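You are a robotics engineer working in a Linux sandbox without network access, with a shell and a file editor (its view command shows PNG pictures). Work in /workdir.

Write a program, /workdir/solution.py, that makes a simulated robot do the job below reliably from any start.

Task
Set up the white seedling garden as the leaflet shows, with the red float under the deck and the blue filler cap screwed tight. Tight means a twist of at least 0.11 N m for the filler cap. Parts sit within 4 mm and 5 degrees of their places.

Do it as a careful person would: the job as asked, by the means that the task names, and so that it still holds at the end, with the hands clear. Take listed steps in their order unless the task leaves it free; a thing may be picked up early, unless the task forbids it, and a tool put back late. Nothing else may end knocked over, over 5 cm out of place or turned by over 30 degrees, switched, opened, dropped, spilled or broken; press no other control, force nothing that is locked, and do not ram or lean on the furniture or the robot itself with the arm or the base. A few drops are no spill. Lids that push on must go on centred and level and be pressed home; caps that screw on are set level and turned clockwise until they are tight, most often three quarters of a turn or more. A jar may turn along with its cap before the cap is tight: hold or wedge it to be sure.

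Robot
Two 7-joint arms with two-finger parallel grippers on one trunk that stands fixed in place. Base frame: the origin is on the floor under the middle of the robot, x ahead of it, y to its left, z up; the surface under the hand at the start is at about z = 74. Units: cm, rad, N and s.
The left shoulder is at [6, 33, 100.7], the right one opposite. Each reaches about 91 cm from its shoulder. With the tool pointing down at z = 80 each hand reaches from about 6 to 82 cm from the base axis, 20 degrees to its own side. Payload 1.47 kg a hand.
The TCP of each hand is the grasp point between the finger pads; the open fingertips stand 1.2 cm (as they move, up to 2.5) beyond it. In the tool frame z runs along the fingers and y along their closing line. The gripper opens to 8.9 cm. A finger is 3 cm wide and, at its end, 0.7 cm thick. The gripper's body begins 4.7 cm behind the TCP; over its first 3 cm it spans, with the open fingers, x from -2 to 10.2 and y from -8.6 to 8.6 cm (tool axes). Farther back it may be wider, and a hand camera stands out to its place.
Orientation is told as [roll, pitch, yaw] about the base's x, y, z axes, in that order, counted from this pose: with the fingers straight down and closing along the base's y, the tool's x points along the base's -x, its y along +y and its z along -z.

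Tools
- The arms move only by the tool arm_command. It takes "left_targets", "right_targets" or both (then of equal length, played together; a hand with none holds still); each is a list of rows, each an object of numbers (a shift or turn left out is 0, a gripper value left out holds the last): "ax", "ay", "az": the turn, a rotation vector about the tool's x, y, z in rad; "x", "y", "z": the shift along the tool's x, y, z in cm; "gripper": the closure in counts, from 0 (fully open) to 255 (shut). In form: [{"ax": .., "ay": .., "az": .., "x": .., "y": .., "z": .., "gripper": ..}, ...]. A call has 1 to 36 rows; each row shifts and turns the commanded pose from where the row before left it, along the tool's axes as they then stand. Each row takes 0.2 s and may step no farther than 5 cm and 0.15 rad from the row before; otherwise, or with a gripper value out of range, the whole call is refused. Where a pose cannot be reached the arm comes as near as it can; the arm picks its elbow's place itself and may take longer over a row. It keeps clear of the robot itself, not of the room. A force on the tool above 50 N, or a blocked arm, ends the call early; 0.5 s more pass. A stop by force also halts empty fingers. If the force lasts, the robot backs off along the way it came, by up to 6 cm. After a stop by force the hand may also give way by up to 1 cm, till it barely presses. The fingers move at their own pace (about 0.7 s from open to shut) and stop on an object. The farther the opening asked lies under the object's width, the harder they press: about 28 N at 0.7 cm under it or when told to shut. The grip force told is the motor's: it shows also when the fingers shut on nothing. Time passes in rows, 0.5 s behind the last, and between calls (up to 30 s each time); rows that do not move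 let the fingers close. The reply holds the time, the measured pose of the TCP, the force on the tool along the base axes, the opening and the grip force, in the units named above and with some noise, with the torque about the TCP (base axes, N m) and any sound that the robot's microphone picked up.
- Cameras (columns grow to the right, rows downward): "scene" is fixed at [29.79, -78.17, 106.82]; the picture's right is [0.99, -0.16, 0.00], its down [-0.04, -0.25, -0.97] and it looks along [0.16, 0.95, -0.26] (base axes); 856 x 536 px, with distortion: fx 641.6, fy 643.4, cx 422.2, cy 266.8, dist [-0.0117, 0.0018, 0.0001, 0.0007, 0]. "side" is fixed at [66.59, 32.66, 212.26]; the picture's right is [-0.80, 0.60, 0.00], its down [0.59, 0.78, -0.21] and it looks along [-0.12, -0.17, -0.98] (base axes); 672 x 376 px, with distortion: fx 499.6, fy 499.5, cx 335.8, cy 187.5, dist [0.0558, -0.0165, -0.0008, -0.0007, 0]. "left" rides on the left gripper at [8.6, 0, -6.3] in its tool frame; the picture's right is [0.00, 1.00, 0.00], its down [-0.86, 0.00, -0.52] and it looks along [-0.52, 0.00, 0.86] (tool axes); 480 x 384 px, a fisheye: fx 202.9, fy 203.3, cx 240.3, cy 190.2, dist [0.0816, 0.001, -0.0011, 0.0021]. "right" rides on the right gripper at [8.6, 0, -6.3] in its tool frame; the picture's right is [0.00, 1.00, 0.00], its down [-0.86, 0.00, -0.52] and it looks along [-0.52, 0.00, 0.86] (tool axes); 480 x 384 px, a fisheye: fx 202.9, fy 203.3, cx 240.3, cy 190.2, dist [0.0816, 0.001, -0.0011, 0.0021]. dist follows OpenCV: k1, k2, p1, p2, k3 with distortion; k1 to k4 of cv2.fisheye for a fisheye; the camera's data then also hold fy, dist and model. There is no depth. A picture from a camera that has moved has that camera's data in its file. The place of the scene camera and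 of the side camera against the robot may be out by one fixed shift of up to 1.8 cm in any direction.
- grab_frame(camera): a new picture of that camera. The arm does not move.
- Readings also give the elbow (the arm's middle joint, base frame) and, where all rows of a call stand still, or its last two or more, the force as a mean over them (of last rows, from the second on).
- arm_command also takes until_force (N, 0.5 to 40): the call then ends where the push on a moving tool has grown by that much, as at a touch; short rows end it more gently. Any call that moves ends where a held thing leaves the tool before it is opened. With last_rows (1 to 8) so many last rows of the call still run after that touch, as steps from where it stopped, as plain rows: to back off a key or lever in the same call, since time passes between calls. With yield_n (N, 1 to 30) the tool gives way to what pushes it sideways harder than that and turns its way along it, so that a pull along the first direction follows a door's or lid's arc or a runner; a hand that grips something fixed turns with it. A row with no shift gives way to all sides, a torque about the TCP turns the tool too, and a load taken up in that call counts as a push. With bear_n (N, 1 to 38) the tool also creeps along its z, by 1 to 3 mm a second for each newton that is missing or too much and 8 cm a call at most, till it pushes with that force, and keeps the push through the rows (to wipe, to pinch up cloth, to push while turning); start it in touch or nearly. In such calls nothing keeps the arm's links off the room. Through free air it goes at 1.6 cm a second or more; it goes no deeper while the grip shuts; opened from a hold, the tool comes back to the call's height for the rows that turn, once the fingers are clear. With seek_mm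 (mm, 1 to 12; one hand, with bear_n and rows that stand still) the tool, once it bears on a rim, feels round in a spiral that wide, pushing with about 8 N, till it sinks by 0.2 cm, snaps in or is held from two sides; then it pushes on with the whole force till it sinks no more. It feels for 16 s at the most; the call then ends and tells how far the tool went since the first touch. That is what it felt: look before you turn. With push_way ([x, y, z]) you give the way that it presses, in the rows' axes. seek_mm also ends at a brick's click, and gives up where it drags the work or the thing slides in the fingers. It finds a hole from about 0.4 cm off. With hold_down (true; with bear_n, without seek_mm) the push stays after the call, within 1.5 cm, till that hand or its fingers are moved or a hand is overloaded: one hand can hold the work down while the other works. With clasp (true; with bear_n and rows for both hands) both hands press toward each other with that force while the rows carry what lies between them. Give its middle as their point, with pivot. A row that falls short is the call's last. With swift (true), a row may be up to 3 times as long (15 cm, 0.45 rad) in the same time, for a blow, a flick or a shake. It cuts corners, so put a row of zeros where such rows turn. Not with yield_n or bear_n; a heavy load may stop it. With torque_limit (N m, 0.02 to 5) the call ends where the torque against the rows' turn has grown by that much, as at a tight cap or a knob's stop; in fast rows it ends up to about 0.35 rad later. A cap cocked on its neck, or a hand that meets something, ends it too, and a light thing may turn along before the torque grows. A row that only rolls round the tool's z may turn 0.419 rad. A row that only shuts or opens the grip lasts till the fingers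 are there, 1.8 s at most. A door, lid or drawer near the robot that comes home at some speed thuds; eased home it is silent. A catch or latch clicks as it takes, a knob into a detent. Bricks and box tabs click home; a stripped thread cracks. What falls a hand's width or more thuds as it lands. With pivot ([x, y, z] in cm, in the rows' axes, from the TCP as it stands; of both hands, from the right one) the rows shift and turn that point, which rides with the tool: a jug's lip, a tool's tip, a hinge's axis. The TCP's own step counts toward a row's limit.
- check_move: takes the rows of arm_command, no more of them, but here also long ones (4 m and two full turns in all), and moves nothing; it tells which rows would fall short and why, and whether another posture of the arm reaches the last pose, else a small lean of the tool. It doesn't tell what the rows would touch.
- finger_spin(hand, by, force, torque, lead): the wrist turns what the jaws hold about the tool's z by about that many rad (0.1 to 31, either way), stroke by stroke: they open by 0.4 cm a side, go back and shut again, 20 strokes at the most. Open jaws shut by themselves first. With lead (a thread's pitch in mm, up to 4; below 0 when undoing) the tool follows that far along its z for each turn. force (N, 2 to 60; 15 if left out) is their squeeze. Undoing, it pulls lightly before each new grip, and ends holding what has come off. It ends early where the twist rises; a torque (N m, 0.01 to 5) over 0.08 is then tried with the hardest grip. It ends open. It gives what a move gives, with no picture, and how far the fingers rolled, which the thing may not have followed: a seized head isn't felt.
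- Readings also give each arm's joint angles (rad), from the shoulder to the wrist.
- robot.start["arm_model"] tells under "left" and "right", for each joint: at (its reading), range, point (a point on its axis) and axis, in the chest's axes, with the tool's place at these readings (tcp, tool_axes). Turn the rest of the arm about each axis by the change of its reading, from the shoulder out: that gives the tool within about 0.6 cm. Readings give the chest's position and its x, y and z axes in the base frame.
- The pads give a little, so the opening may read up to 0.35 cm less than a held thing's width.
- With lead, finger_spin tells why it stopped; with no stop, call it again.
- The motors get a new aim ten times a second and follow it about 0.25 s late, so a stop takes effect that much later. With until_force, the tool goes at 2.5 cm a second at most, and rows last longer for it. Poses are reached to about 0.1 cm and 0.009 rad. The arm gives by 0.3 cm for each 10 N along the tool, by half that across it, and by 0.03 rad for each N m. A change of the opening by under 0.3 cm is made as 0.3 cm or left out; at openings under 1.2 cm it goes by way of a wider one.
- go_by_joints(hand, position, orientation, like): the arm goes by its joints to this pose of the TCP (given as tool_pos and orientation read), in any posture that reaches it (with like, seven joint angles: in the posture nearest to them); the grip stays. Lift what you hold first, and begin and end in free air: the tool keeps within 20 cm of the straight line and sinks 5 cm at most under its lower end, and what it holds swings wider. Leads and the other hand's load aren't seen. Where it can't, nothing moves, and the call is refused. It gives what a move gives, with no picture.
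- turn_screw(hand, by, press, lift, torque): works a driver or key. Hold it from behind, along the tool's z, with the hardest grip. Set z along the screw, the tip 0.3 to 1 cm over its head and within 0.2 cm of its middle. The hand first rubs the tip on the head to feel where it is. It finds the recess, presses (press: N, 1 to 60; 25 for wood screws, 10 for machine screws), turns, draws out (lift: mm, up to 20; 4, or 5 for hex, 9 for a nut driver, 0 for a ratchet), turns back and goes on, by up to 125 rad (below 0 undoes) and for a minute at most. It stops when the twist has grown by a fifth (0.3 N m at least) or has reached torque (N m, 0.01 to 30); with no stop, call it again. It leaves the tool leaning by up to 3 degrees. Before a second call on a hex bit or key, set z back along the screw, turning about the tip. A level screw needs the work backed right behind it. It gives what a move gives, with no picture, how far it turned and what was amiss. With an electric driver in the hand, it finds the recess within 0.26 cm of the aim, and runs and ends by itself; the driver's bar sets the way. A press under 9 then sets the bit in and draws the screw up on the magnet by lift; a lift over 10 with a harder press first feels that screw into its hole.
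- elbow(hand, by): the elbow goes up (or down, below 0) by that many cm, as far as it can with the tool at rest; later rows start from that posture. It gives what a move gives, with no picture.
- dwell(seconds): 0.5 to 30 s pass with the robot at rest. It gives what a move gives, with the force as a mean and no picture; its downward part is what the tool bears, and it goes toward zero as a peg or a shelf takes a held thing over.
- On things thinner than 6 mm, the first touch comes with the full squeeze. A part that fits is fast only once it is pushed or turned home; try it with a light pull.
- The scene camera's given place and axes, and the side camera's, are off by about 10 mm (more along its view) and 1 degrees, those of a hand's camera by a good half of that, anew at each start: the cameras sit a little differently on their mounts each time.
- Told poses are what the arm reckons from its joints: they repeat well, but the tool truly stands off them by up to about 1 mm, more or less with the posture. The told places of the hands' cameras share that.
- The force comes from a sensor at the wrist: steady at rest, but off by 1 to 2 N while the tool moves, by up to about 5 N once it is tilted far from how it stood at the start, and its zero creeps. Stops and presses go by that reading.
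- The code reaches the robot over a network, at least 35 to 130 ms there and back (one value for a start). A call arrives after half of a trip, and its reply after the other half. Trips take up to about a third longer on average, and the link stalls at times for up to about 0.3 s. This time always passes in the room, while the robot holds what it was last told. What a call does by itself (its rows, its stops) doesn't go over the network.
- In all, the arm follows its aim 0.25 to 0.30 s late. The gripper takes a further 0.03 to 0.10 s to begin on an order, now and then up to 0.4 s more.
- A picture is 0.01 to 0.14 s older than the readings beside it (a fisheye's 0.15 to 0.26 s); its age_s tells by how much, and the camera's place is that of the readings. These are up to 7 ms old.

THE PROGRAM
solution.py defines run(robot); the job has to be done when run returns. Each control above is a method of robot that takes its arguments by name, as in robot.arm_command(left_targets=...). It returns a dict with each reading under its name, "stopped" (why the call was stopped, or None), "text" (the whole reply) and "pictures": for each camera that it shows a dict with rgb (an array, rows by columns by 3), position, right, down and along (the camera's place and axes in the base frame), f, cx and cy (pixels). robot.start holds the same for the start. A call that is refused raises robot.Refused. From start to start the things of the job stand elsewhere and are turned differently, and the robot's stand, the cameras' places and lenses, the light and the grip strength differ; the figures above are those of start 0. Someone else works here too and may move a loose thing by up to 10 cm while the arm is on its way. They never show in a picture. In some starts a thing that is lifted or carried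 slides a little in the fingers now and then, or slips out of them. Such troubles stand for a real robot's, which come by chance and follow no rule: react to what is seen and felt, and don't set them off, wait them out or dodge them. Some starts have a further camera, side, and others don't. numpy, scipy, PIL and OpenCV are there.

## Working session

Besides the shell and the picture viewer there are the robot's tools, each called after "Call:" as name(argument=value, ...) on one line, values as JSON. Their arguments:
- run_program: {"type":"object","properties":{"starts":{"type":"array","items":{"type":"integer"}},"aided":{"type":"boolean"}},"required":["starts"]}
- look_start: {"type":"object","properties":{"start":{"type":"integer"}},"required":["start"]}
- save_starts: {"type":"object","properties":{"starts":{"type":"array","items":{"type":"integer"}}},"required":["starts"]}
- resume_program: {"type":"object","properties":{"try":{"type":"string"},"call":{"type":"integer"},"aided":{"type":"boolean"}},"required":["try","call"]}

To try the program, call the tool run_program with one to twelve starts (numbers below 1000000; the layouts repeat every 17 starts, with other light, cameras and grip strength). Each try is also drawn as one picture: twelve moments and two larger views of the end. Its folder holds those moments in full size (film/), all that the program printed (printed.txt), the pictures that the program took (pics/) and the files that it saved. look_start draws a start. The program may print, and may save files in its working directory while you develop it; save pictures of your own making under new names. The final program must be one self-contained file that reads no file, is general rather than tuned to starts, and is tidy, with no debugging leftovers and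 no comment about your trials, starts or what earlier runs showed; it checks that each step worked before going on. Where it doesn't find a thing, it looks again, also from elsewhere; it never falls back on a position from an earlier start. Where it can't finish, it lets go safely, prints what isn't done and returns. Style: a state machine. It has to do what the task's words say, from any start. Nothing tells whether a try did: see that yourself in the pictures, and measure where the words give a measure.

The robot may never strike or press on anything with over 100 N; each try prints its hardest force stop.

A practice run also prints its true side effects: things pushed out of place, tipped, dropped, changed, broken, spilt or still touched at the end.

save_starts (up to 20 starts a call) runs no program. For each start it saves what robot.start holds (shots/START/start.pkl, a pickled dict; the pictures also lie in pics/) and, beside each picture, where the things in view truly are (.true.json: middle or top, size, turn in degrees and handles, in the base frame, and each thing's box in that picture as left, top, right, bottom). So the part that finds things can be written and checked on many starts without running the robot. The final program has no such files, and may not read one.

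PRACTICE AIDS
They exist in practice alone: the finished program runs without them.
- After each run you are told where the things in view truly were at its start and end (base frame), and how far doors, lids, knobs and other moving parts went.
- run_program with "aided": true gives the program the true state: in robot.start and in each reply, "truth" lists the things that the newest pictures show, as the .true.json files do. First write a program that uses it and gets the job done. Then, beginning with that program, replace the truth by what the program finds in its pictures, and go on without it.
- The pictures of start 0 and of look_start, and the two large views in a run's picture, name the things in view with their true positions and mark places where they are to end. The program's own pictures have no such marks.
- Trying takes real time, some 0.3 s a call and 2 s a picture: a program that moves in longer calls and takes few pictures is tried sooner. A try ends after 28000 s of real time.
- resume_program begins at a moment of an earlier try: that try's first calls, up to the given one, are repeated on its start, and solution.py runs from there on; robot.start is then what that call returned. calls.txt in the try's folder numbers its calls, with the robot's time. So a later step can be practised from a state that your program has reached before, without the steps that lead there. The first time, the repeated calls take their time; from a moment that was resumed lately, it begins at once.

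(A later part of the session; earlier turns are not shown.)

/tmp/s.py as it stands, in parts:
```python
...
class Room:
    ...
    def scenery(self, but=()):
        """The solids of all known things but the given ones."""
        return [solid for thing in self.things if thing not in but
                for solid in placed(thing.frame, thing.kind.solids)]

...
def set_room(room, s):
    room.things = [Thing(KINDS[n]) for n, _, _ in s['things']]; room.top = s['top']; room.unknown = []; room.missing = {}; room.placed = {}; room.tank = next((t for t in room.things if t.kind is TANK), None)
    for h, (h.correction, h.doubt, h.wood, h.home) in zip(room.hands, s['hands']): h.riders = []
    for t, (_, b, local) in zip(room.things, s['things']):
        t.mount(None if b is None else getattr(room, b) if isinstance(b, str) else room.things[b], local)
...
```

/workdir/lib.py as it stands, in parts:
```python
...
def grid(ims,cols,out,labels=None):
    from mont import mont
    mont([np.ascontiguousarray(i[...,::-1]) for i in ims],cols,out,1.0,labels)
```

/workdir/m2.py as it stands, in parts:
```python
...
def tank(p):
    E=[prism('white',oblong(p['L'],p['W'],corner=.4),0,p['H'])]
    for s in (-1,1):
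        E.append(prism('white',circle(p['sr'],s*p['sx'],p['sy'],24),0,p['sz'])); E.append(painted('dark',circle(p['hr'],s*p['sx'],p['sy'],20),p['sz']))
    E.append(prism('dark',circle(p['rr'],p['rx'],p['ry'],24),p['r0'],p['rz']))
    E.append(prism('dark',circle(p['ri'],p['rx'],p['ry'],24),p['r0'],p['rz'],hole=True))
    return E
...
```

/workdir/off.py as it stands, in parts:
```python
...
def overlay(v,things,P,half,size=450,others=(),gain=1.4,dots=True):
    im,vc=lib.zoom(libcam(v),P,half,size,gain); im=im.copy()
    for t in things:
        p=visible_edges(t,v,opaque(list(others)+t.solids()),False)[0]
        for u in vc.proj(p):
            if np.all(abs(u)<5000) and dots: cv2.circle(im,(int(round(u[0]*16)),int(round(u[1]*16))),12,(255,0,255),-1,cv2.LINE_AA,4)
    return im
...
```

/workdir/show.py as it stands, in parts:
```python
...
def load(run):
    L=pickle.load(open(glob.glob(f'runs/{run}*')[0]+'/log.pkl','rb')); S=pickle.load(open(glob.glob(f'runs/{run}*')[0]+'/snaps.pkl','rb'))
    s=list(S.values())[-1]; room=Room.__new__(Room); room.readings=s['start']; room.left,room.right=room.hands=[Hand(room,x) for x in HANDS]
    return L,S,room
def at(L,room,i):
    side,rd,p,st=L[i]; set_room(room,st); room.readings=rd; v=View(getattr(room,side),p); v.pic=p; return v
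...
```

```bash
cd /workdir && ./sum.py 043 | cut -c1-200; grep -l "leant\|hardest" runs/043_*/trace.txt; head -75 runs/043_start193/trace.txt | grep -v "^  go\|^  arm" | cut -c1-160
```

```text
== 043_start185
  631 GRAS p90 dome middle left tilt 0.30: SAY Setback: the dome didn't come along
  643 SEAR p96 dome middle left tilt 0.30: PIN dome True [47.61 23.29 76.25] lean 0.00 e [-0.1 -0. 0.]
  945 FINI p154 lamp bar right tilt 0.00: SAY The garden is set up.
== 043_start186
  299 CHEC p47 net cup cap left tilt 0.38: DOUBT net cup 1
  786 FINI p147 lamp bar right tilt 0.00: SAY The garden is set up.
== 043_start187
  132 GRAS p35 filler cap right tilt 0.00: SAY Setback: the cap isn't where it was
  137 SEAR p41 filler cap right tilt 0.00: PIN cap True [34.75 -23.3 74.89] lean 0.00
  759 FINI p153 lamp bar left tilt 0.00: SAY The garden is set up.
== 043_start188
  390 CHEC p47 net cup cap left tilt 0.38: DOUBT net cup 1
  445 AIM p59 net cup float left tilt 0.00: SAY Setback: the net cup seems to have slid in the fingers
  448 EXAMINE net cup float left tilt 0.00
  639 CHEC p99 dome middle left tilt 0.30: DOUBT dome 1
  677 CHEC p109 dome float left tilt 0.00: DOUBT dome 3
  677 CHEC p109 dome float left tilt 0.00: SAY Setback: the dome isn't in its seat
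  686 SEAR p115 dome float left tilt 0.00: PIN dome True [63.69 -12. 82.65] lean 0.00 e [-0.1 -0.1 -0.4]
  916 FINI p159 lamp bar right tilt 0.00: SAY The garden is set up.
== 043_start189
  241 CHEC p47 net cup cap left tilt 0.52: DOUBT net cup 1
  634 AIM p127 post float right tilt 0.30: fit tank 0.71 240 d [-0.01 0.29 -0. 0. 0. 0.26] e [0.4 0.3 0.]
  692 GRAS p141 lamp bar right tilt 0.00: SAY Setback: the lamp bar isn't where it was
  697 SEAR p147 lamp bar right tilt 0.00: PIN lamp bar True [55.99 -9.31 75.8] lean 0.00
  726 GRAS p151 lamp bar right tilt 0.00: SAY Setback: the lamp bar isn't where it was
  731 SEAR p157 lamp bar right tilt 0.00: PIN lamp bar True [55.99 -9.32 75.8] lean 0.00
  760 GRAS p161 lamp bar right tilt 0.00: SAY Setback: the lamp bar isn't where it was
  765 SEAR p167 lamp bar right tilt 0.00: PIN lamp bar True [56. -9.33 75.8] lean 0.00
  794 GRAS p171 lamp bar right tilt 0.00: SAY Setback: the lamp bar isn't where it was
  799 SEAR p177 lamp bar right tilt 0.00: PIN lamp bar True [55.99 -9.32 75.8] lean 0.00
  828 GRAS p181 lamp bar right tilt 0.00: SAY Setback: the lamp bar isn't where it was
  833 SEAR p187 lamp bar right tilt 0.00: PIN lamp bar True [55.99 -9.33 75.8] lean 0.00
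  862 GRAS p191 lamp bar right tilt 0.00: SAY Setback: the lamp bar isn't where it was
  867 SEAR p197 lamp bar right tilt 0.00: PIN lamp bar True [56. -9.31 75.8] lean 0.00
  896 GRAS p201 lamp bar right tilt 0.00: SAY Setback: the lamp bar isn't where it was
  900 FINI p201 lamp bar right tilt 0.00: SAY Not done: lamp bar
== 043_start190
  133 DRAW cap right tilt 0.52 DRAW
  247 CHEC p49 net cup cap left tilt 0.38: DOUBT net cup 1
  334 CARR p68 plug cap left tilt 0.38: SAY Setback: the left arm was stopped, or lost its load, on its way
  337 SEAR p74 plug cap left tilt 0.38: PIN plug True [52.25 26.12 75.55] lean 1.49 e [0. -0.1 0.1]
  366 GRAS p77 plug left tilt 0.89 ASIDE: SAY Setback: the plug isn't where it was
  374 SEAR p83 plug left tilt 0.89 ASIDE: PIN plug True [52.24 26.13 75.55] lean 1.49 e [0. -0. 0.1]
  402 GRAS p86 plug left tilt 0.89 ASIDE: SAY Setback: the plug isn't where it was
  410 SEAR p92 plug left tilt 0.89 ASIDE: PIN plug True [52.25 26.11 75.55] lean 1.49 e [0. -0.1 0.1]
  438 GRAS p95 plug left tilt 0.89 ASIDE: SAY Setback: the plug isn't where it was
  446 SEAR p101 plug left tilt 0.89 ASIDE: PIN plug True [52.24 26.13 75.55] lean 1.49 e [0. -0. 0.1]
  475 GRAS p104 plug left tilt 0.89 ASIDE: SAY Setback: the plug isn't where it was
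  483 SEAR p110 plug left tilt 0.89 ASIDE: PIN plug True [52.25 26.11 75.55] lean 1.49 e [0. -0.1 0.1]
  526 PUT_DOWN plug left tilt 0.89 ASIDE
  531 SEAR p119 plug left tilt 0.89 ASIDE: PIN plug True [45.06 0.97 77.77] lean 0.00 e [0.1 -0. 0.]
  609 CHEC p131 plug middle left tilt 0.30: DOUBT plug 1
  657 GRAS p143 dome cap left tilt 0.30: SAY Setback: the dome isn't where it was
  662 SEAR p149 dome cap left tilt 0.30: PIN dome True [49.71 43.57 76.25] lean 0.00 e [0. -0. 0.]
  938 AIM p200 post cap right tilt 0.00: SAY Setback: the post seems to have slid in the fingers
  944 EXAMINE post cap right tilt 0.00
  1022 FINI p219 lamp bar right tilt 0.00: SAY The garden is set up.
== 043_start191
  423 AIM p85 dome cap left tilt 0.00: fit dome 0.44 37 d [-0. -0.02 -0.02 0.01 0. -0.] e [-0. 0. 0.7]
  423 AIM p85 dome cap left tilt 0.00: SAY Setback: the dome seems to have slid in the fingers
  426 EXAMINE dome cap left tilt 0.00
  426 EXAM p90 dome cap left tilt 0.00: fit dome 0.51 213 d [0.06 0. 0.09 0.01 0.04 -0.] e [-0. 0. 0.6]
  426 EXAM p90 dome cap left tilt 0.00: fit dome 0.63 55 d [0.02 -0.01 -0.01 0.02 0.03 0.] e [0.3 0.4 -0.1]
  444 AIM p91 dome cap left tilt 0.00: fit dome 0.57 50 d [0.07 0.02 0.08 -0.02 0.18 -0.] e [0.4 0. -0.3]
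  743 FINI p151 lamp bar left tilt 0.15: SAY The garden is set up.
== 043_start192
  695 AIM p141 lamp bar right tilt 0.15: SAY Setback: the lamp bar seems to have slid in the fingers
  698 EXAMINE lamp bar right tilt 0.15
  732 FINI p150 lamp bar right tilt 0.15: SAY The garden is set up.
== 043_start193
  255 CHEC p48 net cup float left tilt 0.38: DOUBT net cup 1
  485 EXAMINE dome middle left tilt 0.15
  dome middle left tilt 0.15: 2 tries
  726 DRAW lamp bar left tilt 0.00 DRAW
  775 FINI p154 lamp bar left tilt 0.78: SAY The garden is set up.
== 043_start194
  718 FINI p145 lamp bar right tilt 0.00: SAY The garden is set up.
== 043_start195
  131 GRAS p35 filler cap right tilt 0.00: SAY Setback: the cap isn't where it was
  136 SEAR p41 filler cap right tilt 0.00: PIN cap True [43.29 -34.62 74.89] lean 0.00
  367 CHEC p75 plug cap left tilt 0.30: DOUBT plug 1
  444 APPR p92 dome cap left tilt 0.30: fit dome 0.55 55 d [0.8 -0.15 0. 0. 0. 0.02] e [-0.3 0.7 0.]
  448 GRAS p93 dome cap left tilt 0.30: fit dome 0.51 103 d [-0.04 -0.04 0. 0. 0. 0.] e [-0.3 0.7 0.]
  448 GRAS p94 dome cap left tilt 0.30: fit dome 0.45 137 d [-0.04 0.03 0. 0. 0. 0.] e [-0.3 0.6 0.]
  448 GRAS p94 dome cap left tilt 0.30: SAY Setback: the dome isn't where it was
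  456 SEAR p100 dome cap left tilt 0.30: PIN dome True [42.63 36.8 76.25] lean 0.00 e [-0.1 0. 0.]
  509 APPR p107 dome middle left tilt 0.38: fit dome 0.55 55 d [0.46 0.05 0. 0. 0. -0.03] e [-0.6 -0.2 0.]
  514 GRAS p108 dome middle left tilt 0.38: fit dome 0.53 105 d [0.06 0.01 0. 0. 0. -0.] e [-0.7 -0.2 0.]
  514 GRAS p109 dome middle left tilt 0.38: fit dome 0.49 147 d [0.01 0. 0. 0. 0. -0.] e [-0.7 -0.2 0.]
  529 AIM p110 dome middle left tilt 0.38: fit dome 0.44 38 d [0.11 -0.01 0.11 0.02 0.24 0.01] e [-0.4 0.4 -0.1]
  529 AIM p110 dome middle left tilt 0.38: SAY Setback: the dome seems to have slid in the fingers
  532 EXAMINE dome middle left tilt 0.38
  589 CHEC p125 dome float left tilt 0.15: DOUBT dome 3
  589 CHEC p125 dome float left tilt 0.15: SAY Setback: the dome isn't in its seat
  598 SEAR p131 dome float left tilt 0.15: PIN dome True [65.34 -7. 82.65] lean 0.00 e [-0.1 0. -0.4]
  790 DRAW lamp bar right tilt 0.00 DRAW
  841 FINI p177 lamp bar right tilt 0.00: SAY The garden is set up.
== 043_start196
  728 FINI p145 lamp bar right tilt 0.00: SAY The garden is set up.
  pic 0
  pic 1
[0] SURVEY t=0
  pic 2
  pic 3
  pic 4
  pic 5
  pic 6
  pic 7
    best deck 0.86 311 d [ -0.36  -1.15   0.     0.     0.   179.24] lean 0.00 e [ 1.  -0.3  0. ]
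    find lamp bar lean 0.0 z 74 583[61.8  8.9] 9[ 85.9 -44.2] 7[ 85.9 -50.8]
    find tank lean 0.0 z 74 561[73.3  4.8] 557[73.3  4.8]
    find rack lean 0.0 z 74 1350[ 59.2 -20.4]
    best tank 0.65 1450 d [  0.     0.     0.     0.     0.   179.99] lean 0.00 e [0.  0.1 0. ]
    find leaflet lean 0.0 z 74 145[83.9  3.7] 105[ 85.3 -49.2] 78[ 85.5 -49.5]
  pic 8
  pic 9
  pic 10
  pic 11
  pic 12
  pic 13
  pic 14
  pic 15
    find float lean 0.0 z 74 541[ 45.2 -14.6]
    find cap lean 0.0 z 74 264[ 48.1 -22.2]
    find net cup lean 0.0 z 74 323[49.4 33.3] 237[74.1 27.3] 206[83.9 43.3]
    find plug lean 0.0 z 74 221[73.3 36.8] 217[64.7 31.1] 129[52.7 56. ]
    find dome lean 0.0 z 74 519[53.1 24.8] 281[54.4 46. ] 280[65.  38.2]
[47] CHOOSE t=77
[47] APPROACH t=77 float [ 45.18 -14.6 ] right tilt 0.15
  pic 16
    fit float 0.83 84 d [-0.07 -0.04  0.    0.    0.    0.  ] e [-0. -0.  0.]
[51] GRASP t=95
  pic 17
    fit float 0.85 173 d [-0.02 -0.    0.    0.    0.    0.  ] e [ 0. -0.  0.]
  pic 18
    fit float 0.84 259 d [-0.  0.  0.  0.  0.  0.] e [ 0. -0.  0.]
[61] CARRY t=107
[65] AIM t=113
  pic 19
    fit float 0.80 40 d [-0.03  0.05 -0.   -0.13 -0.18 -0.02] e [-0.  -0.  -0.1]
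    best float 0.86 43 d [ 1.01  0.05  0.21 -0.13 -8.01 -0.02] lean 0.14 e [ 0.4 -0.  -0.1]
    fit tank 0.66 229 d [-0.09  0.13  0.    0.    0.   -0.1 ] e [-0.1 -0.   0. ]
```

View /workdir/runs/043_start193/film.png

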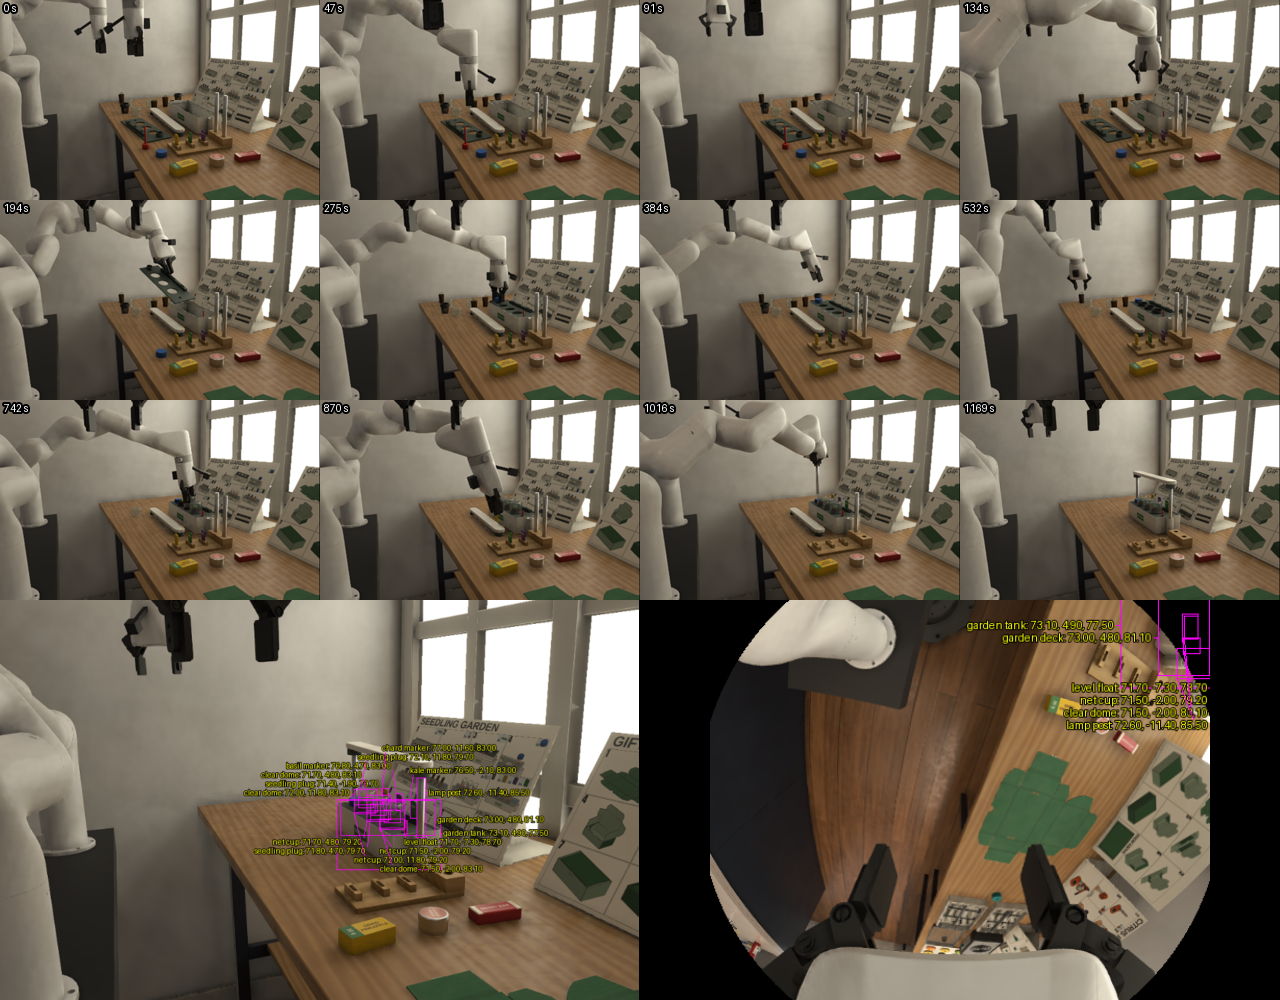

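```bash
cd /workdir && cat show.py; python3 - <<'P'
from show import *
L,S,room=load('043_start193')
ims=[]
v=at(L,room,16); tank=[t for t in room.things if t.name=='tank'][0]; st=L[16][3]
for i in list(range(2,10))+[19,20,21,22]:
    v=at(L,room,i); set_room(room,st); tank=[t for t in room.things if t.name=='tank'][0]
    ims.append(overlay(v,[tank],tank.middle,19,400,room.scenery([tank]),1.2,False))
lib.grid(ims,4,'v/a.png')
P
```

```text
"""show.py RUN pic:thing[:half] ... -> v/a.png; thing index/name in the room state of the NEXT picture (after the fits)"""
from off import *
_o=open; exec(open('dev/log.py').read().split("_view_init =")[0].replace("open('trace.txt', 'w')","sys.stdout"))
def load(run):
    L=pickle.load(open(glob.glob(f'runs/{run}*')[0]+'/log.pkl','rb')); S=pickle.load(open(glob.glob(f'runs/{run}*')[0]+'/snaps.pkl','rb'))
    s=list(S.values())[-1]; room=Room.__new__(Room); room.readings=s['start']; room.left,room.right=room.hands=[Hand(room,x) for x in HANDS]
    return L,S,room
def at(L,room,i):
    side,rd,p,st=L[i]; set_room(room,st); room.readings=rd; v=View(getattr(room,side),p); v.pic=p; return v
def whole(v,room,dots=True,gain=1.3,scale=1.5):
    im=cv2.resize((255*np.clip(v.pic['rgb']*gain/255,0,1)**.8).astype(np.uint8),None,fx=scale,fy=scale,interpolation=cv2.INTER_CUBIC); B=opaque(room.scenery())
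    for t in room.things if dots else []:
        if t.kind.edges:
            for u in (v.project(visible_edges(t,v,B,True)[0])+.5)*scale-.5: cv2.circle(im,(int(u[0]*16),int(u[1]*16)),10,(255,0,255),-1,cv2.LINE_AA,4)
    return im
if __name__=='__main__':
    L,S,room=load(sys.argv[1]); ims=[]
    for a in sys.argv[2:]:
        i=int(a.strip('n')); ims.append(whole(at(L,room,i),room,'n' not in a))
    lib.grid(ims,2 if len(ims)<5 else 3,'v/a.png',sys.argv[2:])
```

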